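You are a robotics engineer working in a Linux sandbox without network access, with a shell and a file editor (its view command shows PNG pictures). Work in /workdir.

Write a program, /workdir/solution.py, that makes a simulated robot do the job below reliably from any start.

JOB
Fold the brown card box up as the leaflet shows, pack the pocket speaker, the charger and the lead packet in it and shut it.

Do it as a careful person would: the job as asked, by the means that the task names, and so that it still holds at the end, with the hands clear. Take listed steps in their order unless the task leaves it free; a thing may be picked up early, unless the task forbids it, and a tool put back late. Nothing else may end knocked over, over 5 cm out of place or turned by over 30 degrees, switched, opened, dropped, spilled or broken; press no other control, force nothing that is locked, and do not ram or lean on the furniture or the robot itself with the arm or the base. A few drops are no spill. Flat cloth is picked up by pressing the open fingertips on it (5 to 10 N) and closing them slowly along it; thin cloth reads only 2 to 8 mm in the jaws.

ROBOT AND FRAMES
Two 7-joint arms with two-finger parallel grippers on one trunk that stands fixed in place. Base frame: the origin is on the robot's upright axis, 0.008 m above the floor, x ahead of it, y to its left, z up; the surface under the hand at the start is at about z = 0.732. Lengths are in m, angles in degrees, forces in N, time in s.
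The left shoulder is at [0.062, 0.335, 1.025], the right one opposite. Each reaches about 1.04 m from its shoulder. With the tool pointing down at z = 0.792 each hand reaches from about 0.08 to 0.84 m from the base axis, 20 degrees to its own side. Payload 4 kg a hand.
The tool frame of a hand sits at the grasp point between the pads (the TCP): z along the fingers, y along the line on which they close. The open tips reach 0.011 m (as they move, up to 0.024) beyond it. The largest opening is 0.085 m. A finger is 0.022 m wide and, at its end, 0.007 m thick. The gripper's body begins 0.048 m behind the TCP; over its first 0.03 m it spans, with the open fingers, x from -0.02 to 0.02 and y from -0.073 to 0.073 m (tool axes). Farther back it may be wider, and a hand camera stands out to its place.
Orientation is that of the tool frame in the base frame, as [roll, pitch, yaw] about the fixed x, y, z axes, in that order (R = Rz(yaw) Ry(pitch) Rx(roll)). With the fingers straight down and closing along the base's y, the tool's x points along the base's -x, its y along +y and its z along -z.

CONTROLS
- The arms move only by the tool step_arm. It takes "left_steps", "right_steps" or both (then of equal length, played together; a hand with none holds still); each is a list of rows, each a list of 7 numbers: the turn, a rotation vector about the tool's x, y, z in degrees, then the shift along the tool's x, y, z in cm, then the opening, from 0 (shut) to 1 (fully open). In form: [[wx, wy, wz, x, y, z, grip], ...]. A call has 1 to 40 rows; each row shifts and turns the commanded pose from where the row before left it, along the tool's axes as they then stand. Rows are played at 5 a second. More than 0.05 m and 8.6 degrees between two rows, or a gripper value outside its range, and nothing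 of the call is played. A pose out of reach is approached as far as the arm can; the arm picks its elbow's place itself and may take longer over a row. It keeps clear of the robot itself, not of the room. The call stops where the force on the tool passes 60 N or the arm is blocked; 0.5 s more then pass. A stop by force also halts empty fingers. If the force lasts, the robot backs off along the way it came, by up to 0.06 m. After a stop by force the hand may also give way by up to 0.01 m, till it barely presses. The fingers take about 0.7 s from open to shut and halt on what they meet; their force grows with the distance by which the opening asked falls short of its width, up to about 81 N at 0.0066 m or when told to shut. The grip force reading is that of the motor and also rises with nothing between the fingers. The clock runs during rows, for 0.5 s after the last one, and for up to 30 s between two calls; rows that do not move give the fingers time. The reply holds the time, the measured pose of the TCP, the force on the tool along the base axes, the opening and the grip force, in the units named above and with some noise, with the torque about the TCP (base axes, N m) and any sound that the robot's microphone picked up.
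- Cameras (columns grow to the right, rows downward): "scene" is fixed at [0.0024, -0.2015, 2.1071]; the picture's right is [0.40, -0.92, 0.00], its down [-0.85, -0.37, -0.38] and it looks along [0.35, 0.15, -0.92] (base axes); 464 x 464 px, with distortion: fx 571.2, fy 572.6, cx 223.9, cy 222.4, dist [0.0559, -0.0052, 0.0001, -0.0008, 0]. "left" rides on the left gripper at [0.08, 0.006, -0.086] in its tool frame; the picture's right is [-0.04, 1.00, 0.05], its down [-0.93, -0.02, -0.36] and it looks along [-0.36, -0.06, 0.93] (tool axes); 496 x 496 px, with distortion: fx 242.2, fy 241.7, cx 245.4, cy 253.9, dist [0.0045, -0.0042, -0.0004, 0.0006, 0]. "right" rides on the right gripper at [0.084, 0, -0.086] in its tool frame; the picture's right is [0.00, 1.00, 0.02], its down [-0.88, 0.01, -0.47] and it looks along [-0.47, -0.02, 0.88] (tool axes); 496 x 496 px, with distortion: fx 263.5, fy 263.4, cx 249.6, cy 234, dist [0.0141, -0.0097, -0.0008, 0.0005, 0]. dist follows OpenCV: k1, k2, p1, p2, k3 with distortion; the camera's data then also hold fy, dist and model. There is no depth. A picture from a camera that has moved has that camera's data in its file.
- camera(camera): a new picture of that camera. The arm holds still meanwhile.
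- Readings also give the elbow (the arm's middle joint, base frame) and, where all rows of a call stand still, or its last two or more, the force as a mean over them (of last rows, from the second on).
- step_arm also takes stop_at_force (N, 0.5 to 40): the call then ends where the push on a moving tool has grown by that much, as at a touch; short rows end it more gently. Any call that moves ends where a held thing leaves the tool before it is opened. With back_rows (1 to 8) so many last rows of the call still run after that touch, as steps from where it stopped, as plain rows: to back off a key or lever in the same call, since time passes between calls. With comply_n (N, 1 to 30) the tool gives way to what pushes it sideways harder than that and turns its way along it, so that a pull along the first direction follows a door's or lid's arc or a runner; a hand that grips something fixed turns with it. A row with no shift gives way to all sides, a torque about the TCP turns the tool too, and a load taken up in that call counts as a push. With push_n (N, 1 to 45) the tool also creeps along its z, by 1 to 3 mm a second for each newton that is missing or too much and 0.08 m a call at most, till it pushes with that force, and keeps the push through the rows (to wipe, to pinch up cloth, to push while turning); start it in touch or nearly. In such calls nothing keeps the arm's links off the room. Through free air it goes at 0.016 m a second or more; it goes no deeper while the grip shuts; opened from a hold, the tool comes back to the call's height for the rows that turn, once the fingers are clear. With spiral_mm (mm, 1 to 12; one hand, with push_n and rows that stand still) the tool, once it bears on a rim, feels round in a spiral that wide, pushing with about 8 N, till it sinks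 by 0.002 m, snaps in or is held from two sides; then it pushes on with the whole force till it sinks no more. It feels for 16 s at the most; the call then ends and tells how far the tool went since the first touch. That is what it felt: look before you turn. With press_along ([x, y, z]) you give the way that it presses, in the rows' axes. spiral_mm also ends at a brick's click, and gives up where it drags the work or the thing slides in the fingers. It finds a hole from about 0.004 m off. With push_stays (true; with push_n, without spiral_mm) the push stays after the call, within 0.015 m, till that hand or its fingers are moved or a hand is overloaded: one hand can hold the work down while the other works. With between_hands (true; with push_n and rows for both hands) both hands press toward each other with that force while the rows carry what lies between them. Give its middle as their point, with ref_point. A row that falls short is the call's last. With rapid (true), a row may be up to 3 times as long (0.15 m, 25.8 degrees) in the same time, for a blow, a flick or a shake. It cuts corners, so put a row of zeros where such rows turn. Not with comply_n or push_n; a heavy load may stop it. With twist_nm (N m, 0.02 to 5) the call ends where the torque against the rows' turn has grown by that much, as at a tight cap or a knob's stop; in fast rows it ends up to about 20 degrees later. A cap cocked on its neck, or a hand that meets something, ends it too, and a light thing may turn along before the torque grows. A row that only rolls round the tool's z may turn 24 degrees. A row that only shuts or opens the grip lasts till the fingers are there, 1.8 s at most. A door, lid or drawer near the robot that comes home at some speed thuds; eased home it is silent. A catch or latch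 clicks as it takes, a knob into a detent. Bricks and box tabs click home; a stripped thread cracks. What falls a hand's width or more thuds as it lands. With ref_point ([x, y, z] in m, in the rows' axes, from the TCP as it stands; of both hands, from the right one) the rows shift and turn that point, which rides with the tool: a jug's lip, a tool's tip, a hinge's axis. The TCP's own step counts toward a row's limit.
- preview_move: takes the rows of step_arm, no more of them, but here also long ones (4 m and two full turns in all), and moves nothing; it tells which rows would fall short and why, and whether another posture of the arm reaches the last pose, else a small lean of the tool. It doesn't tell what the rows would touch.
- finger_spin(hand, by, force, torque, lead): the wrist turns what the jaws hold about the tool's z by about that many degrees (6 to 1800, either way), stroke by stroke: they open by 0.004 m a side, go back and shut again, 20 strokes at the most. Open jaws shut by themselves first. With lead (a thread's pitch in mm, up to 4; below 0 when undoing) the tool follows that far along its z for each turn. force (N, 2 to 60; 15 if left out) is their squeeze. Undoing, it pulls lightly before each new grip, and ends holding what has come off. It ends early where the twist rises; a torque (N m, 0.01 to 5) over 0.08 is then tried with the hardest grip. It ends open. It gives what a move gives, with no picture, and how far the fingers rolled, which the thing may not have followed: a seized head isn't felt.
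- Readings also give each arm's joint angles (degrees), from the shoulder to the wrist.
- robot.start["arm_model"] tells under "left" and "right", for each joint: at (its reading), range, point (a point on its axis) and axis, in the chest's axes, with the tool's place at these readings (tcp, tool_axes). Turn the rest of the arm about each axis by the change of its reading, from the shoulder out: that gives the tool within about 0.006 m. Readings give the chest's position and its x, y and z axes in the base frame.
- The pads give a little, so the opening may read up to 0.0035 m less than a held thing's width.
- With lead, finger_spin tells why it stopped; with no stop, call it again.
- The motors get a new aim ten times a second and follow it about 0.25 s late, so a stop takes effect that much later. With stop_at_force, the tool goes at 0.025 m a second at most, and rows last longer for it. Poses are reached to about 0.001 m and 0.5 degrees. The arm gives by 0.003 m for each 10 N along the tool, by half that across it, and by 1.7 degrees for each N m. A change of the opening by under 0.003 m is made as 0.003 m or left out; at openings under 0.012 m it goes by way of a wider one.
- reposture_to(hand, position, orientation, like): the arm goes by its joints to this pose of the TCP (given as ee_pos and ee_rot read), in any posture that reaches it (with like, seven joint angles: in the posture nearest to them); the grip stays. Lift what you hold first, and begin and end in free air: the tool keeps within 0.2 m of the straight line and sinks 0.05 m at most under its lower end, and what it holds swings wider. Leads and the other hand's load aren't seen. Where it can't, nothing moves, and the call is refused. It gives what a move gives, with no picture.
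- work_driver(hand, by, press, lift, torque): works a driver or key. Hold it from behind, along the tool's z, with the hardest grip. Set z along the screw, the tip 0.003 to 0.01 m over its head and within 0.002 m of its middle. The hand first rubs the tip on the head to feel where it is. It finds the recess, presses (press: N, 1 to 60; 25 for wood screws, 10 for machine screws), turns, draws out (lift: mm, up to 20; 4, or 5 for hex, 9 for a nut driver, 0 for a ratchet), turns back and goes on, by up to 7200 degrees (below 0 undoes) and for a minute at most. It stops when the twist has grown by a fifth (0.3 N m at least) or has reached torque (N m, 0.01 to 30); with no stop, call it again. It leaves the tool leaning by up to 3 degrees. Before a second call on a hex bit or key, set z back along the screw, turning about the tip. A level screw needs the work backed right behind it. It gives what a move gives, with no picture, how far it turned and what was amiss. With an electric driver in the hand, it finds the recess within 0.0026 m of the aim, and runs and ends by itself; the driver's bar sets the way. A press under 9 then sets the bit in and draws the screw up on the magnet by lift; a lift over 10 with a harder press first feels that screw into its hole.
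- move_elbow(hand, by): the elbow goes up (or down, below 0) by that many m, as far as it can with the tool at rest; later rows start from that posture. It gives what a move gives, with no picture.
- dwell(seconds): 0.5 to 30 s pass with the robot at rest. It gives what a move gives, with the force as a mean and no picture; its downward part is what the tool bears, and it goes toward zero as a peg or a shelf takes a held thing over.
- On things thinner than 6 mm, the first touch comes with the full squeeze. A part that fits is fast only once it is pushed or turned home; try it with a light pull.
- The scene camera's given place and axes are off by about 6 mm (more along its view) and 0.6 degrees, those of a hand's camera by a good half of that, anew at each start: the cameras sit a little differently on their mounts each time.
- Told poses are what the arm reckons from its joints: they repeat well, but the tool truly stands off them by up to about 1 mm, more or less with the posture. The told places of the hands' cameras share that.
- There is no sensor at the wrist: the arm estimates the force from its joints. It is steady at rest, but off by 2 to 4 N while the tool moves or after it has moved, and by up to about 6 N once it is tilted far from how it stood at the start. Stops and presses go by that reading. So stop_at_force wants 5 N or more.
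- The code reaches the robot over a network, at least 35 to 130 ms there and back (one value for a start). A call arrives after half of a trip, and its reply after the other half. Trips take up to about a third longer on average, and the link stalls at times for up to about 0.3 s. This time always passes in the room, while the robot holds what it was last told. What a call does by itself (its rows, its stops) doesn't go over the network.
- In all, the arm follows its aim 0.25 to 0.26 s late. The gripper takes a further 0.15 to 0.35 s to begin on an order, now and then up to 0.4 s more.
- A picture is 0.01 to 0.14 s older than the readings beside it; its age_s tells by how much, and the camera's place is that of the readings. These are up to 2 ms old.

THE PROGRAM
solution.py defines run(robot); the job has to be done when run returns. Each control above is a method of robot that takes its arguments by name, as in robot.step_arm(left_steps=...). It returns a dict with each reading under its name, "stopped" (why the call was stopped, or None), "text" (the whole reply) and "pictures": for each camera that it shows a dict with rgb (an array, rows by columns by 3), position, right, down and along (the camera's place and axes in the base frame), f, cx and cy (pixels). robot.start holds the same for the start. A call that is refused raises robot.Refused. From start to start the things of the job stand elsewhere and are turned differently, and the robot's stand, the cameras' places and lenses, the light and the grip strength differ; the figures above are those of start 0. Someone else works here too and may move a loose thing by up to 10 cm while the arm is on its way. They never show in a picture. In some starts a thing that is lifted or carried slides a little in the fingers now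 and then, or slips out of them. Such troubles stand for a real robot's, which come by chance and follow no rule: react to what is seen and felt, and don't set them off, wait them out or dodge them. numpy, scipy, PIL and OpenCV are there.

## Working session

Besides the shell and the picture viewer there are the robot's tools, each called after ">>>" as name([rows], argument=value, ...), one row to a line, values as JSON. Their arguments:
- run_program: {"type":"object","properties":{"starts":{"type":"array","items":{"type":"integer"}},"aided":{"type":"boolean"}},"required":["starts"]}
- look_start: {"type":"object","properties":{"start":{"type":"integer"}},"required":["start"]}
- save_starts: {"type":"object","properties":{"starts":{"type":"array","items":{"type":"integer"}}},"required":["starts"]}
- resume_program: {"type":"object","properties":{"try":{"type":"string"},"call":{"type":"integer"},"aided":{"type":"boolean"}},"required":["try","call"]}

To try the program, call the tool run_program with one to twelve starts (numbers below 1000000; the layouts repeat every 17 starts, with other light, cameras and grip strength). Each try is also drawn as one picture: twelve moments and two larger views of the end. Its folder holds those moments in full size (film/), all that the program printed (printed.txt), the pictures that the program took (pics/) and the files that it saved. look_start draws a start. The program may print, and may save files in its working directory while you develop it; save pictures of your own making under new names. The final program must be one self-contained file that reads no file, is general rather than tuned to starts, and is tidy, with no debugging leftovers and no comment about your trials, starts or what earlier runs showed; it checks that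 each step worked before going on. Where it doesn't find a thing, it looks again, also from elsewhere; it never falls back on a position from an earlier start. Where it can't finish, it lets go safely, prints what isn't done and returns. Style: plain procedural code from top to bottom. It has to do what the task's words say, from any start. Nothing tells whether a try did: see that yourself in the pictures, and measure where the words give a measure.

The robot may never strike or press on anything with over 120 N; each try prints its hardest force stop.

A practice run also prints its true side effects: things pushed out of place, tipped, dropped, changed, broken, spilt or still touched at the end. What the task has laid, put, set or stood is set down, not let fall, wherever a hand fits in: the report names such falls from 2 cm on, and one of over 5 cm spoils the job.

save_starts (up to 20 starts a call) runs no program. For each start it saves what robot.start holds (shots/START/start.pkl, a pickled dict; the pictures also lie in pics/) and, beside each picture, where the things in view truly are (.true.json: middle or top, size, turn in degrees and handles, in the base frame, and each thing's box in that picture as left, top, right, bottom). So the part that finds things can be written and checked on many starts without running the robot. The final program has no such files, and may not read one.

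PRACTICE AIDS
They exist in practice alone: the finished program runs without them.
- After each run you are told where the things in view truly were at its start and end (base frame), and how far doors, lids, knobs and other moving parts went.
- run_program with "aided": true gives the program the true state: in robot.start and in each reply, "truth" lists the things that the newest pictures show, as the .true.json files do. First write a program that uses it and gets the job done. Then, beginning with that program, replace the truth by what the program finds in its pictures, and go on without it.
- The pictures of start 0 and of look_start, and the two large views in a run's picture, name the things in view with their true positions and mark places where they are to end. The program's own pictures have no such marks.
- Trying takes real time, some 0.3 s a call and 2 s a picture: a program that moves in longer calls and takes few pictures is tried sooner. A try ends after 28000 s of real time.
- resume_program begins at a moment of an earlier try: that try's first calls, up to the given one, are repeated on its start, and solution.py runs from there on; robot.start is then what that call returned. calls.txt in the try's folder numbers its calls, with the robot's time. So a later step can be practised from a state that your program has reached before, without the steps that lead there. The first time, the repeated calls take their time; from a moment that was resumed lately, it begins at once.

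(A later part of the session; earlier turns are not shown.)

```bash
cd /workdir && ls && wc -l src/*
```

```text
dev
ed.py
geo.py
last.sh
lg.sh
log.sh
mk.py
mont.py
pics
runs
shots
solution.py
src
start0
tmp
vis.py
  149 src/10_head.py
  193 src/20_move.py
  202 src/30_see.py
  207 src/40_table.py
  130 src/50_survey.py
  138 src/60_things.py
  465 src/70_fold.py
   38 src/90_run.py
 1522 total
```

```bash
cd /workdir && cat src/60_things*
```

```text
# ---------------------------------------------------------------- handling the things

def seek(name):
    """Look for a thing all over the table, from several places if need be."""
    raise_hands(300)
    for shift in (50, -40, 0, 100):
        found = find_things(overview(shift), MAP_MIDDLE, 600)
        things.update(found)
        if name in found:
            return
    raise Trouble(f"the {name} is not to be found")


def hover_over(name):
    """Bring a hand just over a thing, as its camera shows it from there. Gives the hand."""
    for _ in range(6):
        if name not in things:
            seek(name)
        hand = LEFT if things[name]["at"][1] > box["at"][1] / 2 else RIGHT
        axes = plan_grip(name, hand)
        raise_hands(CLEAR)
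        glide({OTHER[hand]: [at_rest(OTHER[hand])]})
        for height in (150, 55):
            before = things[name]
            views = look_from({hand: above(before["at"], height, axes, OPEN)})
            del things[name]
            things.update(find_things(views, before["at"], 170))
            if name not in things or np.linalg.norm(things[name]["at"] - before["at"]) > 20:
                break
            axes = plan_grip(name, hand)
        else:
            return hand
    raise Trouble(f"the {name} can't be made out")


def close_on(hand, name):
    """Close the fingers bite by bite till they press on a thing and get no farther.

    The jaws make no change under 3 mm, so each bite goes by way of a wider opening.
    """
    set_jaws(hand, things[name]["length"] + 7)
    for _ in range(int(20 / BITE[name]) + 1):
        before = opening(hand)
        set_jaws(hand, before + 4)
        set_jaws(hand, before - BITE[name])
        if opening(hand) > before - BITE[name] / 4 and reading[hand + "_grasp_force"] > 1.4:
            return
    raise Trouble(f"the {name} is not between the fingers")


def pick_up(name):
    """Take a thing by its ends and lift it a little. Gives the hand."""
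    hand = hover_over(name)
    place, axes = things[name]["at"], plan_grip(name, hand)
    width = min(things[name]["length"] + 13, OPEN)
    glide({hand: [above(place, 45, axes, width), above(place, 32, axes, width, 6)]})
    if move({hand: [above(place, GRIP_HEIGHT + 3, axes, width, 5)]}, touch=10):
        raise Trouble(f"the fingers don't get round the {name}")
    close_on(hand, name)
    del things[name]
    carry(hand, name, [above(place, 38, *aim[hand][1:], 12)])
    return hand


def carry(hand, name, path):
    held = opening(hand)
    glide({hand: path}, holding=True)
    if reading[hand + "_grasp_force"] < 0.5 or opening(hand) < held - 4:
        raise Trouble(f"the {name} has slipped out")


def set_down(hand, name, place, floor):
    """Lower the held thing till it rests at a height over the table, release it and rise."""
    axes, width = aim[hand][1:]
    move({hand: [above(place, GRIP_HEIGHT + floor, axes, width, 5)]}, touch=9)
    height = fingertips(hand)[2]
    if height > GRIP_HEIGHT + floor + 12:
        glide({hand: [above(place, CARRY_HEIGHT, axes, width, 12)]})
        return False
    width = opening(hand) + 8
    glide({hand: [above(place, height, axes, width)] * 4 + [above(place, 100, axes, width, 15)]})
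    return True


def park(name, hand, taken):
    """Set the held thing down on a free place of the table."""
    place = plan_parking(aim[hand][0][:2], hand, taken)
    carry(hand, name, [above(place, fingertips(hand)[2], *aim[hand][1:], 25)])
    if not set_down(hand, name, place, 0):
        raise Trouble(f"the {name} can't be set down")
    things.update(find_things(look([hand]), place, 100))


def clear_away(route):
    """Find the things and move aside those that lie where the box and the fingers will come.

    Tells whether there was anything to do.
    """
    for name in THINGS:
        if name not in things:
            seek(name)
            return True
    taken = np.minimum(swept(BLANK, route) - 8, swept(FINGER_ROOM, route[-1:]))
    in_the_way = [name for name, thing in things.items()
                  if taken[tuple(map_cells(thing["at"]).astype(int))] < thing["length"] / 2 + 12]
    for name in sorted(in_the_way, key=lambda name: -np.linalg.norm(things[name]["at"] - box["at"][:2])):
        park(name, pick_up(name), taken)
    return bool(in_the_way)


def is_packed(name, views):
    """Whether one of the pictures shows a thing at its place in the box."""
    x, y, _ = SLOTS[name]
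    points = to_base(np.mgrid[x - 10:x + 11:4, y - 14:y + 15:4, 22:23].reshape(3, 1, -1).T)
    return any(np.mean(pixels(view["card"], project(view, points), 1) > 0.5) < 0.5 for view in views)


def pack(name):
    """Put a thing at its place in the box. One that has slipped and fallen in is taken up again and set down."""
    inspect_box()
    hand = pick_up(name)
    axes, width = aim[hand][1:]
    x, y, _ = fingertips(hand)
    beside = 180 if x > 130 else -180
    path = [above(to_base((beside, y, 0)), 38, axes, width, 25)] * int(abs(x) < 130 and y > 60)
    path += [above(to_base((beside, 0, 0)), 38, axes, width, 25)] * int(abs(x) > 180 or y > 60)
    path.append(above((path[-1] if path else aim[hand])[0], CARRY_HEIGHT, axes, width, 15))
    place = to_base((*SLOTS[name][:2], 0))
    camera = wrap(box["yaw"] + SLOTS[name][2], np.clip(azimuth(hand, axes), -30, 30), 180)
    carry(hand, name, path + [above(place, height, pointing(camera), width, 25) for height in (CARRY_HEIGHT,) * 2 + (48,)])
    if bare_share([hand]) > MOVED or not set_down(hand, name, place, CARD):
        carry(hand, name, [above(to_base((190 * SIDE[hand], 0, 0)), CARRY_HEIGHT, *aim[hand][1:], 25)])
        park(name, hand, swept(FINGER_ROOM, [box_pose()]))
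        raise Trouble(f"the {name} does not go in")
    if not (is_packed(name, inspect_box()) or is_packed(name, look_at_box((-60, 0)))):
        raise Trouble(f"the {name} is not in the box")
```

```bash
cd /workdir && cat src/10_head.py src/20_move.py src/90_run.py
```

```text
"""Fold the card box, pack the speaker, the charger and the lead packet, and shut it.

Lengths are in mm and angles in degrees. The box frame has its origin on the table under the
middle of the box's base, x toward its right side, y toward its lid and z up.
"""
import contextlib
import re

import cv2
import numpy as np
from scipy import ndimage
from scipy.optimize import least_squares
from scipy.spatial.transform import Rotation


class Trouble(Exception):
    """A step has not worked."""


LEFT, RIGHT = "left", "right"
HANDS = (LEFT, RIGHT)
SIDE = {LEFT: -1, RIGHT: 1}
OTHER = {LEFT: RIGHT, RIGHT: LEFT}
SHOULDER = {LEFT: np.array([62.0, 335, 1025]), RIGHT: np.array([62.0, -335, 1025])}
WRIST_NEAREST, WRIST_REACH = 260.0, 720.0   # from the shoulder
WRIST_HEIGHT = 333.0  # over the fingertips
OPEN = 85.0
CARD = 3.0
MOVED = 0.12    # the share of bare table in the box's place that shows it to have been moved
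CLEAR = 190.0   # the height at which the fingertips pass over the box
SPEAKER, CHARGER, PACKET = THINGS = ("pocket speaker", "charger", "lead packet")
THING_HEIGHT = 20.0
GRIP_HEIGHT, CARRY_HEIGHT = 7.0, 64.0   # of the fingertips, on a lying thing and over the box's walls
BITE = {SPEAKER: 2.8, CHARGER: 2.8, PACKET: 0.9}   # how far under its length a thing is gripped; the packet crushes
SLOTS = {SPEAKER: (-43, 6, 150), CHARGER: (53, 3, 180), PACKET: (10, 6, 180)}   # x, y and the camera's azimuth


def mirrored(outline):
    return [(-x, y) for x, y in reversed(outline)]


def symmetric(half):
    return half + mirrored(half)


# Each panel of the flat blank: the panel it hangs on, the way it points, its crease's distance
# from the middle and its anticlockwise outline.
PANELS = {
    "base": (None, (0, 1), 0, symmetric([(86.5, -56.5), (86.5, 56.5)])),
    "front wall": ("base", (0, -1), 56.5, symmetric([(88.2, -101.9), (88.2, -56.5)])),
    "wall top": ("front wall", (0, -1), 101.9, symmetric([(83.4, -108.5), (83.4, -101.9)])),
    "inner wall": ("wall top", (0, -1), 108.5, symmetric(
        [(29.5, -151), (33, -154), (63, -154), (66.5, -151), (81, -151), (83.8, -108.5)])),
    "back wall": ("base", (0, 1), 56.5, symmetric([(86, 56.5), (86, 101.6)])),
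    "lid": ("back wall", (0, 1), 101.6, symmetric([(81.9, 101.6), (81.9, 204.7)])),
    "flap": ("lid", (0, 1), 204.7, symmetric([(76.3, 204.7), (64.8, 240.3)])),
}
for flank, turned in ((RIGHT, list), (LEFT, mirrored)):
    PANELS[flank + " side"] = ("base", (SIDE[flank], 0), 86.5, turned(
        [(86.5, -53.2), (131.4, -53.2), (131.4, 53.2), (86.5, 53.2)]))
    PANELS[flank + " front ear"] = (flank + " side", (0, -1), 53.2, turned(
        [(90, -53.2), (90, -111), (119.7, -111), (129.5, -91.5), (129.5, -53.2)]))
    PANELS[flank + " back ear"] = (flank + " side", (0, 1), 53.2, turned(
        [(90, 53.2), (129.5, 53.2), (129.5, 85), (119.7, 104.8), (90, 104.8)]))
    PANELS[flank + " wing"] = ("lid", (SIDE[flank], 0), 81.9, turned(
        [(81.9, 107.5), (93, 111.3), (103.3, 121.5), (118.3, 147), (118.3, 183), (81.9, 196.8)]))

BLANK_MIDDLE = (0, 44, 0)
NOTCH = (115, 113.5)    # where a fingertip fits between a back ear and a wing
# Outlines in the box frame: the flat blank, what the fingers need of the table, and what the hands need over it.
BLANK = symmetric([(0, -154), (81, -154), (105, -125), (131, -95), (131, -30), (131, 30), (131, 90), (125, 140),
                   (118, 185), (92, 213), (65, 241), (0, 241)])
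FINGER_ROOM = symmetric([(20, -180), (85, -155), (142, -105), (165, -15), (165, 15), (142, 100), (120, 185), (65, 241)])
HAND_ROOM = [(240, -110), (270, -30), (300, 30), (300, 90), (270, 130), (230, 170), (170, 180), (120, 200), (70, 245),
             (0, 265), (-70, 265), (-140, 255), (-280, 230), (-350, 215)]
MAP_MIDDLE, MAP_REACH, MAP_STEP = np.array([500, 0]), 700, 5

link = {}       # the robot
reading = {}    # its newest readings
aim = {}        # each hand's commanded TCP, tool axes and opening
eyes = {}       # each hand camera's white balance and mounting error
box = {}        # the box's place and yaw, its crease angles, and the angles that its loose creases may have
table = {}      # maps of the room that the table leaves
things = {}     # the things that lie on the table, as last seen


# ---------------------------------------------------------------- geometry

def vec(*values):
    return np.array(values, float)


def sin(angle):
    return np.sin(np.radians(angle))


def cos(angle):
    return np.cos(np.radians(angle))


def wrap(angle, middle=0, period=360):
    return (angle - middle + period / 2) % period - period / 2 + middle


def rot(axis, angle):
    return Rotation.from_euler(axis, angle, degrees=True).as_matrix()


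def to_base(points):
    return np.asarray(points, float) @ rot("z", box["yaw"]).T + box["at"]


def to_box(points):
    return (np.asarray(points, float) - box["at"]) @ rot("z", box["yaw"])


def box_pose():
    return vec(*box["at"][:2], box["yaw"])


def set_box(x, y, yaw):
    box["at"] = vec(x, y, box["at"][2])
    box["yaw"] = float(yaw)


def panel_poses(folds):
    """Each panel's turn and shift from the flat blank to the given crease angles."""
    poses = {}
    for name, (parent, way, distance, _) in PANELS.items():
        turn = Rotation.from_rotvec(vec(way[1], -way[0], 0) * np.radians(folds[name])).as_matrix()
        crease = vec(way[0] * distance, way[1] * distance, CARD / 2)
        axes, shift = poses.get(parent, (np.eye(3), np.zeros(3)))
        poses[name] = axes @ turn, axes @ (crease - turn @ crease) + shift
    return poses


def folded(panels, points):
    """Where points of the flat blank, each on the panel of a given number, now are in the base frame."""
    axes, shifts = map(np.array, zip(*panel_poses(box["folds"]).values()))
    return to_base(np.einsum("nij,nj->ni", axes[panels], points) + shifts[panels])


def panel_shapes(folds):
    """Each panel's corners and normal in the box frame."""
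    poses = panel_poses(folds)
    return {name: (np.array([(x, y, CARD / 2) for x, y in panel[3]]) @ poses[name][0].T + poses[name][1],
                   poses[name][0][:, 2]) for name, panel in PANELS.items()}


# ---------------------------------------------------------------- moving the hands

def ask(control, **arguments):
    """Call one of the robot's controls, keep its readings and count the clicks that it heard."""
    try:
        reply = getattr(link["robot"], control)(**arguments)
    except link["robot"].Refused as refusal:
        raise Trouble(f"{control} was refused: {refusal}") from refusal
    reading.update(reply)
    box["clicks"] += " ".join(re.findall(r"heard: .*", reply["text"])).count("click")
    return reply


def wait(seconds):
    ask("dwell", seconds=seconds)


def opening(hand):
    return float(np.clip(reading[hand + "_grip_width"] * 1000, 0, OPEN))


def tool_pose(hand):
    """The measured TCP, tool axes and opening."""
    return np.array(reading[hand + "_ee_pos"]) * 1000, rot("xyz", reading[hand + "_ee_rot"]), opening(hand)


def tip_length(width):
    """How far the fingertips stand beyond the TCP at an opening."""
    return np.sqrt(57.5 ** 2 - (width / 2 - 5.7) ** 2) - 33.4


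def fingertips(hand):
    """The measured middle of the fingertips in the box frame."""
    place, axes, width = tool_pose(hand)
    return to_box(place + axes[:, 2] * tip_length(width))


def deflection(hand):
    """How far what a hand presses on holds it off its commanded place, along the box's axes."""
    return to_box(aim[hand][0]) - to_box(tool_pose(hand)[0])


def pointing(camera, lean=0, toward=0):
    """Tool axes with the fingers down, the camera at one azimuth and the wrist leaning toward another."""
    return rot("z", toward) @ rot("y", lean) @ rot("z", camera - toward) @ np.diag([1.0, -1, -1])


def azimuth(hand, axes):
    """Where the camera stands, counted within the range that the hand's wrist can roll through."""
    return wrap(np.degrees(np.arctan2(axes[1, 0] + axes[0, 1], axes[0, 0] - axes[1, 1])), 25 * SIDE[hand])


def waypoint(point, axes, width=0, step=40, offset=(0, 0, 0)):
    """A waypoint that brings the fingertips' middle, or a point of the tool offset from it, to a point."""
    return point - axes @ (vec(*offset) + (0, 0, tip_length(width))), axes, width, step


def spot(point, axes, width=0, step=40, offset=(0, 0, 0)):
    """A waypoint given in the box frame."""
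    return waypoint(to_base(point), rot("z", box["yaw"]) @ axes, width, step, offset)


def above(place, height, axes, width=0, step=40):
    """A waypoint at a height over a place on the table, given in the base frame."""
    return waypoint(vec(*place[:2], box["at"][2] + height), axes, width, step)


def shifted(pose, shift, step=40):
    """A waypoint that lies off a pose by a shift along the box's axes."""
    return pose[0] + rot("z", box["yaw"]) @ vec(*shift), pose[1], pose[2], step


def within_reach(hand, pose):
    """A waypoint, leaned about its fingertips to or from the shoulder as far as the wrist needs to get there."""
    place, axes, width, step = pose
    tips = place + axes[:, 2] * tip_length(width)
    pivot = np.cross(SHOULDER[hand] - tips, axes[:, 2])
    degree = Rotation.from_rotvec(pivot / np.linalg.norm(pivot), degrees=True).as_matrix()
    for _ in range(40):
        distance = np.linalg.norm(tips - axes[:, 2] * WRIST_HEIGHT - SHOULDER[hand])
        if WRIST_NEAREST <= distance <= WRIST_REACH:
            break
        axes = (degree if distance > WRIST_REACH else degree.T) @ axes
    return waypoint(tips, axes, width, step)


def turn_between(first, second):
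    return Rotation.from_matrix(first[1].T @ second[1]).as_rotvec(degrees=True)


def stretch(starts, ends):
    """For each hand, the poses row by row from a pose to a waypoint, the same number for both hands."""
    rolls, turns, count = {}, {}, 1
    for hand, start in starts.items():
        end = ends[hand]
        roll = azimuth(hand, end[1]) - azimuth(hand, start[1])
        rolls[hand] = roll if abs(roll) > 120 else 0
        turns[hand] = turn_between((None, rot("z", rolls[hand]) @ start[1]), end)
        count = max(count, np.linalg.norm(end[0] - start[0]) / end[3] - 1e-6,
                    (np.linalg.norm(turns[hand]) + abs(rolls[hand])) / 8.4)
    shares = np.linspace(0, 1, int(np.ceil(count)) + 1)[1:]
    return {hand: [(start[0] + (ends[hand][0] - start[0]) * share,
                    rot("z", rolls[hand] * share) @ start[1]
                    @ Rotation.from_rotvec(turns[hand] * share, degrees=True).as_matrix(),
                    start[2] + (ends[hand][2] - start[2]) * share) for share in shares]
            for hand, start in starts.items()}


def rows_along(poses):
    return [[*map(float, turn_between(first, second)), *map(float, first[1].T @ (second[0] - first[0]) / 10),
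             float(np.clip(second[2] / OPEN, 0, 1))] for first, second in zip(poses, poses[1:])]


def anchor(hands, share=1.0):
    """Draw the record of the commanded poses toward the measured ones."""
    for hand in hands:
        place, axes, width = aim[hand]
        turn = Rotation.from_rotvec(share * turn_between(aim[hand], tool_pose(hand)), degrees=True)
        aim[hand] = place + share * (tool_pose(hand)[0] - place), axes @ turn.as_matrix(), width


def move(paths, touch=None, holding=False):
    """Take the hands through their waypoints together. Tells whether a touch of the given force ended it."""
    trails = {hand: [aim[hand]] for hand in paths}
    for index in range(max(map(len, paths.values()))):
        ends = {hand: within_reach(hand, path[min(index, len(path) - 1)]) for hand, path in paths.items()}
        for hand, poses in stretch({hand: trail[-1] for hand, trail in trails.items()}, ends).items():
            trails[hand] += poses
    options = {"stop_at_force": touch} if touch else {}
    done, count = 0, min(map(len, trails.values())) - 1
    while done < count:
        rows = {hand + "_steps": rows_along([aim[hand]] + trail[done + 1:done + 41]) for hand, trail in trails.items()}
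        reply = ask("step_arm", **rows, **options)
        stop = re.search(r"stopped in row (\d+)", reply["text"])
        done = min(done + (int(stop.group(1)) if stop else 40), count)
        aim.update({hand: trail[done] for hand, trail in trails.items()})
        short = re.findall(r"short by ([\d.]+) m and ([\d.]+) degrees", reply["text"])
        if not reply["stopped"] and not short:
            continue
        anchor(HANDS if reply["stopped"] else [hand for hand in HANDS if hand + " hand out of reach" in reply["text"]])
        if any(float(metres) > 0.006 or float(degrees) > 4 for metres, degrees in short):
            raise Trouble("a pose is out of reach")
        if "as much as was asked" in reply["text"]:
            return True
        if "left the tool" in reply["text"] and not holding:
            done -= 1
        elif reply["stopped"]:
            raise Trouble(f"the arm stopped: {reply['stopped']}")
    return False


def glide(paths, holding=False):
    """A move that ends in free air."""
    move(paths, holding=holding)
    anchor(paths, 0.4)


def set_jaws(hand, width):
    move({hand: [(*aim[hand][:2], min(width, OPEN), 1)]})


def check_grip(hand, layers, what):
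    """Make sure that the shut fingers hold so many layers of card."""
    wait(0.7)
    if not layers * CARD - 2 < opening(hand) < layers * CARD + 3:
        raise Trouble(f"the {hand} hand does not hold the {what}")


def outward(hand):
    """The azimuth of a hand's own side of the box."""
    return 90 - 90 * SIDE[hand]


def raise_hands(height):
    """Take the fingertips straight up to at least a height over the table."""
    paths = {hand: [shifted(aim[hand], (0, 0, height - fingertips(hand)[2]), 30)]
             for hand in HANDS if fingertips(hand)[2] < height - 5}
    if paths:
        move(paths)


def let_go():
    """Ease off, open whatever grips, and draw both hands back along their fingers and then up."""
    paths = {}
    for hand in HANDS:
        place, axes, width = tool_pose(hand)
        width = min(width + 20, OPEN) if width > 1.5 else 0
        paths[hand] = [(place, axes, aim[hand][2], 5)] + [(place, axes, width, 5)] * 4
        paths[hand].append((place - axes[:, 2] * 60, axes, width, 12))
    move(paths)
    raise_hands(CLEAR)


# ---------------------------------------------------------------- the job

JOB = [
    ("finding the box", survey),
    ("bringing the box round", bring_blank),
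    ("folding the right side", fold_side, RIGHT),
    ("folding the left side", fold_side, LEFT),
    ("folding the right ears", fold_ears, RIGHT),
    ("folding the left ears", fold_ears, LEFT),
    ("folding and locking the front wall", fold_front_wall),
    ("folding the back wall, the wings and the flap", fold_lid),
    *[(f"packing the {name}", pack, name) for name in THINGS],
    ("shutting the box", shut_box),
]


def begin(robot):
    for state in (reading, table, things):
        state.clear()
    link["robot"] = robot
    reading.update(robot.start)
    box.update(at=vec(0, 0, 740), yaw=0.0, folds=dict.fromkeys(PANELS, 0.0), loose={}, clicks=0)
    for hand in HANDS:
        aim[hand] = tool_pose(hand)
        eyes[hand] = {"gain": None, "error": np.zeros(6)}


def run(robot):
    begin(robot)
    for index, (_, step, *arguments) in enumerate(JOB):
        try:
            persist(step, *arguments)
        except Trouble as trouble:
            print(f"Stopped, as {trouble}. Not done:", ", ".join(task[0] for task in JOB[index:]))
            with contextlib.suppress(Trouble):
                let_go()
            return
    print("The box is folded, packed and shut.")
```

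```bash
cd /workdir && cat src/30_see.py src/40_table.py
```

```text
# ---------------------------------------------------------------- pictures

def make_view(picture, hand, tool):
    """A hand camera's picture, white-balanced on the grey fingers, with its geometry."""
    view = {"hand": hand, "tool": tool, "size": picture["rgb"].shape[0], "told": np.array(picture["position"]) * 1000,
            "axes": np.array([picture["right"], picture["down"], picture["along"]]),
            "focal": vec(picture["f"], picture.get("fy", picture["f"])), "middle": vec(picture["cx"], picture["cy"]),
            "dist": picture.get("dist", np.zeros(5)), "rgb": picture["rgb"].astype(np.float32)}
    view["fingers"] = finger_mask(view)
    if eyes[hand]["gain"] is None:
        grey = np.median(view["rgb"][ndimage.binary_erosion(view["fingers"], iterations=14)], axis=0) + 1
        eyes[hand]["gain"] = np.clip(grey[1] / grey, 0.75, 1.3).astype(np.float32)
    view["rgb"] = np.minimum(view["rgb"] * eyes[hand]["gain"], 255 * eyes[hand]["gain"].min())
    red, blue, _ = hues(cv2.GaussianBlur(view["rgb"], (0, 0), 1))
    brown = (red > 0.03) & (red - blue > 0.18) & (red - blue < 0.55 + 3 * red)
    view["card"] = (brown.astype(np.float32) - (red < -0.09)) * ~view["fingers"]
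    return view


def hues(rgb):
    """Redness, blueness and brightness, each as a logarithm."""
    logs = np.log(np.maximum(rgb, 0) + 4)
    return logs[..., 0] - logs[..., 1], logs[..., 2] - logs[..., 1], logs[..., 1]


def camera_place(view):
    return view["told"] + eyes[view["hand"]]["error"][:3] @ view["axes"]


def project(view, points):
    """The pixels at which points of the base frame show."""
    axes = Rotation.from_rotvec(eyes[view["hand"]]["error"][3:], degrees=True).as_matrix() @ view["axes"]
    local = (points - camera_place(view)) @ axes.T
    depth = np.maximum(local[..., 2], 5)
    x, y = local[..., 0] / depth, local[..., 1] / depth
    k1, k2, p1, p2 = view["dist"][:4]
    r2 = np.minimum(x * x + y * y, 3)
    radial = 1 + k1 * r2 + k2 * r2 * r2 + 2 * (p1 * y + p2 * x)
    return np.stack([x * radial + p2 * r2, y * radial + p1 * r2], axis=-1) * view["focal"] + view["middle"]


def pixels(image, places, outside=0.0):
    return cv2.remap(image, places.astype(np.float32), None, cv2.INTER_LINEAR, borderValue=(outside,) * 3)


def outline_mask(view, solids):
    """The pixels that convex solids cover, each given by its corners in the base frame."""
    mask = np.zeros((view["size"], view["size"]), np.uint8)
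    for corners in solids:
        hull = cv2.convexHull(np.round(project(view, corners) * 16).astype(np.int32))
        cv2.fillConvexPoly(mask, hull, 1, shift=4)
    return mask > 0


def finger_mask(view):
    """The pixels that the camera's own gripper covers."""
    place, axes, width = view["tool"]
    tip, gap = tip_length(width), width / 2
    parts = [(11, [(gap, tip), (gap + 13, tip - 5), (gap + 14, tip - 47), (gap, tip - 47)]),
             (17, [(gap + 2, tip - 40), (gap + 31, tip - 40), (66 + gap / 4, -63), (60, -80), (7, -80)]),
             (21, [(0, -45), (22, -45), (45, -70), (0, -80)])]
    solids = [np.array([(x, way * y, z) for x in (-half, half) for y, z in profile]) @ axes.T + place
              for half, profile in parts for way in (-1, 1)]
    return ndimage.binary_dilation(outline_mask(view, solids), iterations=8)


def ground(middle, reach, step, height=0.0):
    """A square grid of points at a height over the table; rows run along x and columns along y."""
    offsets = np.arange(-reach, reach + step / 2, step)
    x, y = np.meshgrid(middle[0] + offsets, middle[1] + offsets, indexing="ij")
    return np.dstack([x, y, np.full_like(x, box["at"][2] + height, float)])


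def box_mask(view, folds):
    return outline_mask(view, [to_base(np.vstack([corners + normal * CARD / 2, corners - normal * CARD / 2]))
                               for corners, normal in panel_shapes(folds).values()])


# ---------------------------------------------------------------- finding the box

def search_box(views, middle, reach, yaws):
    """Put the box where its outline matches the card in the pictures best."""
    step, half = 5, 300
    best = (-np.inf, *box["at"][:2], box["yaw"])
    maps = [pixels(view["card"], project(view, ground(middle, reach + half, step))) for view in views]
    for yaw in yaws:
        set_box(*middle[:2], yaw)
        score = 0
        for view, seen in zip(views, maps):
            eye = camera_place(view) - box["at"]
            shape = np.zeros((2 * half // step + 1,) * 2, np.float32)
            for corners, _ in panel_shapes(box["folds"]).values():
                corners = to_base(corners) - box["at"]
                shadow = eye + (corners - eye) * eye[2] / np.maximum(eye[2] - corners[:, 2:], 20)
                cv2.fillPoly(shape, [np.round((shadow[:, 1::-1] + half) / step * 16).astype(np.int32)], 1, shift=4)
            near = cv2.dilate(shape, np.ones((9, 9)))
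            score = score + cv2.matchTemplate(seen, 2 * shape - near, cv2.TM_CCORR)
        row, column = np.unravel_index(score.argmax(), score.shape)
        best = max(best, (score.max(), middle[0] - reach + row * step, middle[1] - reach + column * step, yaw))
    set_box(*best[1:])


def search_fold(views, panel, angles):
    """Set a crease to the angle at which the box covers the card in the pictures best."""
    def score(angle):
        folds = {**box["folds"], panel: angle}
        covered = [view["card"][box_mask(view, folds) & ~view["fingers"]] for view in views]
        return sum(card.sum() - 0.5 * np.sum(card == 0) for card in covered) - abs(angle - box["folds"][panel])

    box["folds"][panel] = float(max(angles, key=score))


def outline_points(view):
    """Points along the box's outline in a picture: their panels, flat places, pixels and outward ways."""
    panels, points, alongs, outs = [], [], [], []
    for index, (name, (axes, shift)) in enumerate(panel_poses(box["folds"]).items()):
        eye = (to_box(camera_place(view)) - shift) @ axes
        corners = np.array([(x, y, CARD / 2) for x, y in PANELS[name][3]])
        for start, end in zip(corners, np.roll(corners, -1, axis=0)):
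            length = np.linalg.norm(end - start)
            along = (end - start) / length
            out = vec(along[1], -along[0], 0)
            face = vec(0, 0, -np.sign((eye - start) @ out * (eye - start)[2]))
            for distance in np.arange(length / 2 % 3, length, 3):
                panels.append(index)
                points.append(start + along * distance + face * CARD / 2)
                alongs.append(along)
                outs.append(out + face)
    panels, points = np.array(panels), np.array(points)
    places, ahead, outside = (project(view, folded(panels, points + step)) for step in (0, alongs, outs))
    ways = (ahead - places)[:, ::-1] * (1, -1)
    ways *= np.sign((ways * (outside - places)).sum(axis=1, keepdims=True))
    ways /= np.linalg.norm(ways, axis=1, keepdims=True) + 1e-9
    covered = (box_mask(view, box["folds"]) | view["fingers"]).astype(np.float32)
    free = pixels(covered, places[:, None] + ways[:, None] * vec(2.5, 4, 6, 8)[:, None], 1).max(axis=1) < 0.5
    return panels[free], points[free], places[free], ways[free]


def find_edges(view, span):
    """The outline's points, each moved to the nearest edge of card within a span, and which of them have one."""
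    panels, points, places, ways = outline_points(view)
    if not len(points):
        return panels, points, places, ways, np.zeros(0, bool)
    offsets = np.arange(-span - 3, span + 3.1, 0.25)
    lines = places[:, None] + ways[:, None] * offsets[:, None]
    card = pixels(view["card"], lines)
    fall = -ndimage.gaussian_filter1d(pixels(view["rgb"], lines)[..., 0], 3, axis=1, order=1)[:, 12:-12]
    fall *= (card[:, :-24] > 0.5) & (card[:, 24:] < -0.5)
    places = places + ways * offsets[12 + fall.argmax(axis=1), None]
    return panels, points, places, ways, fall.max(axis=1) > 0.3


def fit_box(views, loose=(), calibrate=False):
    """Fit the box's pose, its loose creases and, if asked, the cameras' mounting errors to the pictures.

    Gives the share of the outline that then lies on an edge.
    """
    def misses(values):
        set_box(*values[:3])
        box["folds"].update(zip(loose, values[3:]))
        for hand, error in zip(HANDS, values[3 + len(loose):].reshape(-1, 6)):
            eyes[hand]["error"] = error
        return np.concatenate([((project(view, folded(panels, points)) - places) * ways).sum(axis=1)[found]
                               for view, (panels, points, places, ways, found) in zip(views, edges)])

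    start = vec(*box_pose(), *[box["folds"][panel] for panel in loose], *np.zeros(12 * calibrate))
    weights = vec(0.05, 0.05, 0.1, *[0.15] * len(loose), *[0.6, 0.6, 0.6, 5, 5, 5] * 2 * calibrate)
    leeway = vec(*[np.inf] * 3, *[12] * len(loose), *[np.inf] * 12 * calibrate)
    values = start
    for span in (14, 8, 4, 2.5):
        edges = [find_edges(view, span) for view in views]
        values = least_squares(lambda trial: np.append(misses(trial), (trial - start) * weights), values,
                               bounds=(start - leeway, start + leeway), loss="cauchy", f_scale=span / 3, max_nfev=12).x
        close = np.abs(misses(values)) < 1.5
    return close.sum() / max(60, sum(len(edge[0]) for edge in edges))


def locate_box(views):
    """Measure the box's pose and its loose creases, searching around where it was. Tells whether it was found."""
    pose, folds = box_pose(), dict(box["folds"])
    halfway = {panel: np.median(angles) for panel, angles in box["loose"].items()}
    results = []
    for guess, searches in (({}, [(0, 0)]), ({}, [(130, 40)]), (halfway, [(150, 40), (40, 10)]),
                            ({}, [(250, 180), (40, 10)])):
        box["folds"].update(guess)
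        for reach, turn in searches:
            if reach:
                search_box(views, box_pose(), reach, box["yaw"] + np.arange(-turn, turn + 1, 5))
            for panel, angles in box["loose"].items():
                search_fold(views, panel, angles)
        results.append((fit_box(views, list(box["loose"])), box_pose(), box["folds"]))
        set_box(*pose)
        box["folds"] = dict(folds)
        if results[-1][0] > 0.75:
            break
    share, pose, folds = max(results, key=lambda result: result[0])
    if share > 0.45:
        set_box(*pose)
        box["folds"] = folds
    return share > 0.45


# ---------------------------------------------------------------- finding the things and the free table

def classify_blob(top, foot, rgb, grid):
    """Which of the things a blob is, if any: its name, middle, width, length and heading."""
    red, blue, light = hues(rgb)
    rim = ndimage.binary_dilation(top, iterations=3) & ~ndimage.binary_dilation(top)
    points = grid[top][:, :2]
    radii = np.linalg.norm(grid[top & ~ndimage.binary_erosion(top)][:, :2] - points.mean(axis=0), axis=1)
    yellow = np.mean(blue[top] < -0.35)
    cell = np.linalg.norm(grid[0, 1] - grid[0, 0])
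    around = ndimage.binary_dilation(top, iterations=8) & ~ndimage.binary_dilation(top, iterations=6)
    distinct = np.median(red[rim]) < -0.2 or np.median(light[rim]) > np.median(light[around]) + 0.25
    if 13 < radii.mean() < 28 and radii.std() < 0.06 * radii.mean() and yellow < 0.05 and distinct:
        grille = ndimage.binary_dilation(top, iterations=3) & (red > np.median(red[rim]) / 2)
        across = 2 * np.sqrt(grille.sum() / np.pi) * cell / 0.78
        return {"name": SPEAKER, "at": points.mean(axis=0), "width": across, "length": across, "heading": None}
    if foot.sum() < 100:
        return None
    middle, sides, heading = cv2.minAreaRect(grid[foot][:, :2].astype(np.float32))
    width, length = sorted(sides)
    thing = {"at": vec(*middle), "width": width, "length": length, "heading": heading + 90 * (sides[0] < sides[1])}
    if not 24 < width < 46 or foot.sum() * cell ** 2 < 0.8 * width * length:
        return None
    if yellow > 0.1 and 48 < length < 74:
        return dict(thing, name=PACKET)
    if yellow < 0.03 and 1.12 * width < length < 56 and np.median(light[top]) > np.median(light[rim]):
        return dict(thing, name=CHARGER)
    return None


def things_in(view, middle, reach):
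    """The things that a picture shows whole within reach of a point."""
    beside_box = ~ndimage.binary_dilation(box_mask(view, box["folds"]), iterations=3)
    odd = (view["card"] == 0) | (view["card"] > 0) & beside_box
    grid = ground(middle, reach, 1.5, THING_HEIGHT)
    places = project(view, grid)
    tops = pixels(odd.astype(np.float32), places, 1) > 0.5
    tops = cv2.morphologyEx(tops.astype(np.uint8), cv2.MORPH_OPEN, np.ones((3, 3)))
    feet = pixels(odd.astype(np.float32), project(view, ground(middle, reach, 1.5, CARD))) > 0.5
    rgb = pixels(view["rgb"], places)
    labels, _ = ndimage.label(tops)
    found = []
    for label, window in enumerate(ndimage.find_objects(labels), 1):
        if not all(14 < part.stop - part.start < 70 for part in window):
            continue
        window = tuple(slice(max(part.start - 8, 0), part.stop + 8) for part in window)
        top = ndimage.binary_opening(ndimage.binary_fill_holes(labels[window] == label), iterations=3)
        foot = ndimage.binary_fill_holes(top & feet[window])
        thing = top.any() and classify_blob(top, foot, rgb[window], grid[window])
        if thing:
            eye = camera_place(view) - vec(*thing["at"], box["at"][2])
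            found.append(dict(thing, slant=np.linalg.norm(eye) ** 2 / eye[2]))
    return found


def find_things(views, middle, reach):
    """Each thing as the nearest and steepest picture shows it."""
    found = {}
    for thing in sorted((thing for view in views for thing in things_in(view, middle, reach)),
                        key=lambda thing: thing["slant"]):
        if all(np.linalg.norm(thing["at"] - other["at"]) > 25 for other in found.values()):
            found.setdefault(thing["name"], thing)
    return found


def signed_distance(mask):
    """How far each cell of the table's map lies outside a mask."""
    return (ndimage.distance_transform_edt(~mask) - ndimage.distance_transform_edt(mask)) * MAP_STEP


def map_cells(points):
    return (np.asarray(points)[..., :2] - MAP_MIDDLE + MAP_REACH) / MAP_STEP


def room(kind, points):
    """How far points lie inside the table's edges ("edge") or off what stands on and behind it ("tall")."""
    cells = map_cells(points)
    values = ndimage.map_coordinates(table[kind], cells.reshape(-1, 2).T, order=1, mode="nearest")
    return values.reshape(cells.shape[:-1])


def placed(points, poses):
    """Points of the box frame's floor, in the base frame, for each of an array of the box's poses."""
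    x, y = np.array(points, float).T
    at_x, at_y, yaw = np.moveaxis(np.asarray(poses, float)[..., None], -2, 0)
    return np.stack([at_x + x * cos(yaw) - y * sin(yaw), at_y + x * sin(yaw) + y * cos(yaw)], axis=-1)


def swept(outline, poses):
    """How far each cell of the table's map lies off all that an outline covers at the poses."""
    mask = np.zeros((2 * MAP_REACH // MAP_STEP + 1,) * 2, np.uint8)
    for corners in map_cells(placed(outline, poses)):
        cv2.fillPoly(mask, [np.round(corners[:, ::-1] * 16).astype(np.int32)], 1, shift=4)
    return signed_distance(mask > 0)


def map_table(views):
    """Map the table's edges, which are long lines with green on both sides, and whatever is tall."""
    grid = ground(MAP_MIDDLE, MAP_REACH, MAP_STEP)
    green, detail = np.zeros(grid.shape[:2], bool), np.ones(grid.shape[:2])
    for view in views:
        places = project(view, grid)
        light = np.log(view["rgb"] + 10)
        contrast = np.abs(cv2.GaussianBlur(light, (0, 0), 1) - cv2.GaussianBlur(light, (0, 0), 2.5)).max(axis=2)
        detail = np.minimum(detail, ndimage.maximum_filter(pixels(contrast + view["fingers"], places, 1), 2))
        green |= pixels(view["card"], places) < -0.5
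    amid_green = ndimage.binary_erosion(ndimage.binary_dilation(green, iterations=2), iterations=6)
    lines = np.clip(detail / 0.025 - 1, 0, 1) * amid_green
    offsets = grid[..., :2] - to_base(BLANK_MIDDLE)[:2]
    bins = np.arange(60, 800, MAP_STEP)
    inside, facing = [], 180
    for turn, spread in ((0, 30), (-90, 2), (90, 2)):
        best = (0, 0, 0)
        for angle in facing + turn + np.arange(-spread, spread + 0.1, 0.5):
            sums = np.histogram(offsets[lines > 0] @ (cos(angle), sin(angle)), bins, weights=lines[lines > 0])[0]
            sums = sums - ndimage.median_filter(sums, 15)
            best = max(best, (sums.max() * MAP_STEP, angle, bins[sums.argmax()]))
        length, angle, distance = best
        if not turn:
            angle, distance = (angle, distance) if length > 250 else (180, 150)
            facing = angle
        if not turn or length > 150:
            inside.append(distance - offsets @ (cos(angle), sin(angle)))
    table["edge"] = np.min(inside, axis=0)
    tall = ~green & (inside[0] > 20) & (swept(BLANK, [box_pose()]) > 8)
    table["tall"] = signed_distance(ndimage.binary_opening(tall, np.ones((70 // MAP_STEP,) * 2)))


# ---------------------------------------------------------------- planning

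def lack(have, want):
    """The square of what is missing at the worst of the points along the last axis."""
    return np.maximum(want - have, 0).max(axis=-1) ** 2


def reach_left(hand, places, height):
    """How much farther a wrist could go than to a height over each of the places."""
    flat = np.linalg.norm(places - SHOULDER[hand][:2], axis=-1)
    return WRIST_REACH - np.hypot(flat, box["at"][2] + height - SHOULDER[hand][2])


def plan_work_pose():
    """The pose at which the box is best folded: front wall to the robot, in reach, with room around it."""
    poses = np.mgrid[425:640:10, -250:330:10, -114:-65:4].reshape(3, -1).T.astype(float)
    cost = (((poses - (480, 0, -90)) / (50, 120, 10)) ** 2).sum(axis=1)
    cost += lack(room("tall", placed(HAND_ROOM, poses)), 35) / 40
    cost += lack(room("edge", placed([(-90, -58), (90, -58), (-140, 0), (140, 0)], poses)), 75) / 150
    cost += lack(reach_left(LEFT, placed([(-112, 222)], poses), 365), 0) / 10
    cost += lack(reach_left(RIGHT, placed([(35, 57)], poses), 520), 0) / 10
    return poses[cost.argmin()]


def plan_route(goal):
    """Poses along which the blank slides to where it has room to turn, turns, and slides to the goal."""
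    start = box_pose()
    first, last = placed([BLANK_MIDDLE[:2]], [start, goal])[:, 0]
    turn = wrap(goal[2] - start[2])
    vias = np.vstack([first, last, np.mgrid[380:700:20, -300:360:20].reshape(2, -1).T])[:, None]
    before, turning, after = (np.clip(np.linspace(0, 3, 61) - leg, 0, 1) for leg in range(3))
    middles = first + (vias - first) * before[:, None] + (last - vias) * after[:, None]
    length = np.linalg.norm(vias - first, axis=2)[:, 0] + np.linalg.norm(vias - last, axis=2)[:, 0]
    best = (np.inf, None)
    for way in [turn] + [turn - 360 * np.sign(turn)] * int(abs(turn) > 150):
        yaws = np.broadcast_to(start[2] + way * turning, middles.shape[:2])
        routes = np.dstack([middles + np.dstack([sin(yaws), -cos(yaws)]) * BLANK_MIDDLE[1], yaws])
        notches = placed([(-NOTCH[0], NOTCH[1]), NOTCH], routes)
        cost = lack(room("tall", placed(BLANK, routes)), 45) / 10 + lack(room("tall", notches), 90) / 10
        cost += lack(room("edge", notches), 25) / 20 + lack(room("edge", middles[:, :, None]), 110) / 50
        cost += lack(notches[..., 0], 280) / 20
        for hand in HANDS:
            own = np.where((SIDE[hand] * sin(yaws) < 0.1)[..., None], notches[:, :, 1], notches[:, :, 0])
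            cost += lack(reach_left(hand, own[:, :, None], WRIST_HEIGHT + 70), 0) / 5
        cost = cost.mean(axis=1) + length / 50 + abs(way) / 30
        best = min(best, (cost.min(), routes[cost.argmin()]), key=lambda choice: choice[0])
    return best[1][np.append(True, np.abs(np.diff(best[1], axis=0)).max(axis=1) > 0.01)]


def plan_parking(near, hand, taken):
    """The nearest free place for a thing, off the cells that the work takes."""
    grid = ground(MAP_MIDDLE, MAP_REACH, MAP_STEP)[..., :2]
    cost = np.linalg.norm(grid - near, axis=2)
    needs = [(taken, 65, 3), (table["tall"], 120, 0.1), (table["edge"], 80, 0.3), (grid[..., 0], 320, 1),
             (reach_left(hand, grid, WRIST_HEIGHT + 130), 30, 1)]
    needs += [(np.linalg.norm(grid - thing["at"], axis=2), 120, 0.2) for thing in things.values()]
    for have, want, weight in needs:
        cost += lack(have[..., None], want) * weight
    return grid[np.unravel_index(cost.argmin(), cost.shape)]


def plan_grip(name, hand):
    """The tool axes that take a thing by its ends with room for the fingers and the camera."""
    thing = things[name]
    cameras = np.arange(0, 360, 15) if thing["heading"] is None else thing["heading"] + vec(-90, 90)
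    cameras = wrap(cameras, 25 * SIDE[hand])
    poses = np.array([(*thing["at"], camera) for camera in cameras])
    bearing = np.degrees(np.arctan2(*(thing["at"] - SHOULDER[hand][:2])[::-1]))
    cost = np.abs(cameras - azimuth(hand, aim[hand][1])) + 1e4 * (np.abs(cameras - bearing) > 160)
    cost += lack(room("tall", placed([(95, 0), (0, -73), (0, 73)], poses)), 30)
    cost += lack(placed([(95, 0)], poses)[..., 0], 220)
    fingers = placed([(0, way * (thing["length"] / 2 + 12)) for way in (-1, 1)], poses)
    off_walls = np.abs(to_box(np.pad(fingers, ((0, 0), (0, 0), (0, 1))))[..., :2]) - (86, 55)
    cost += lack(np.abs(off_walls.max(axis=2)), 18) * 3
    for other in things.keys() - {name}:
        cost += lack(np.linalg.norm(fingers - things[other]["at"], axis=2), things[other]["length"] / 2 + 25)
    return pointing(cameras[cost.argmin()])
```

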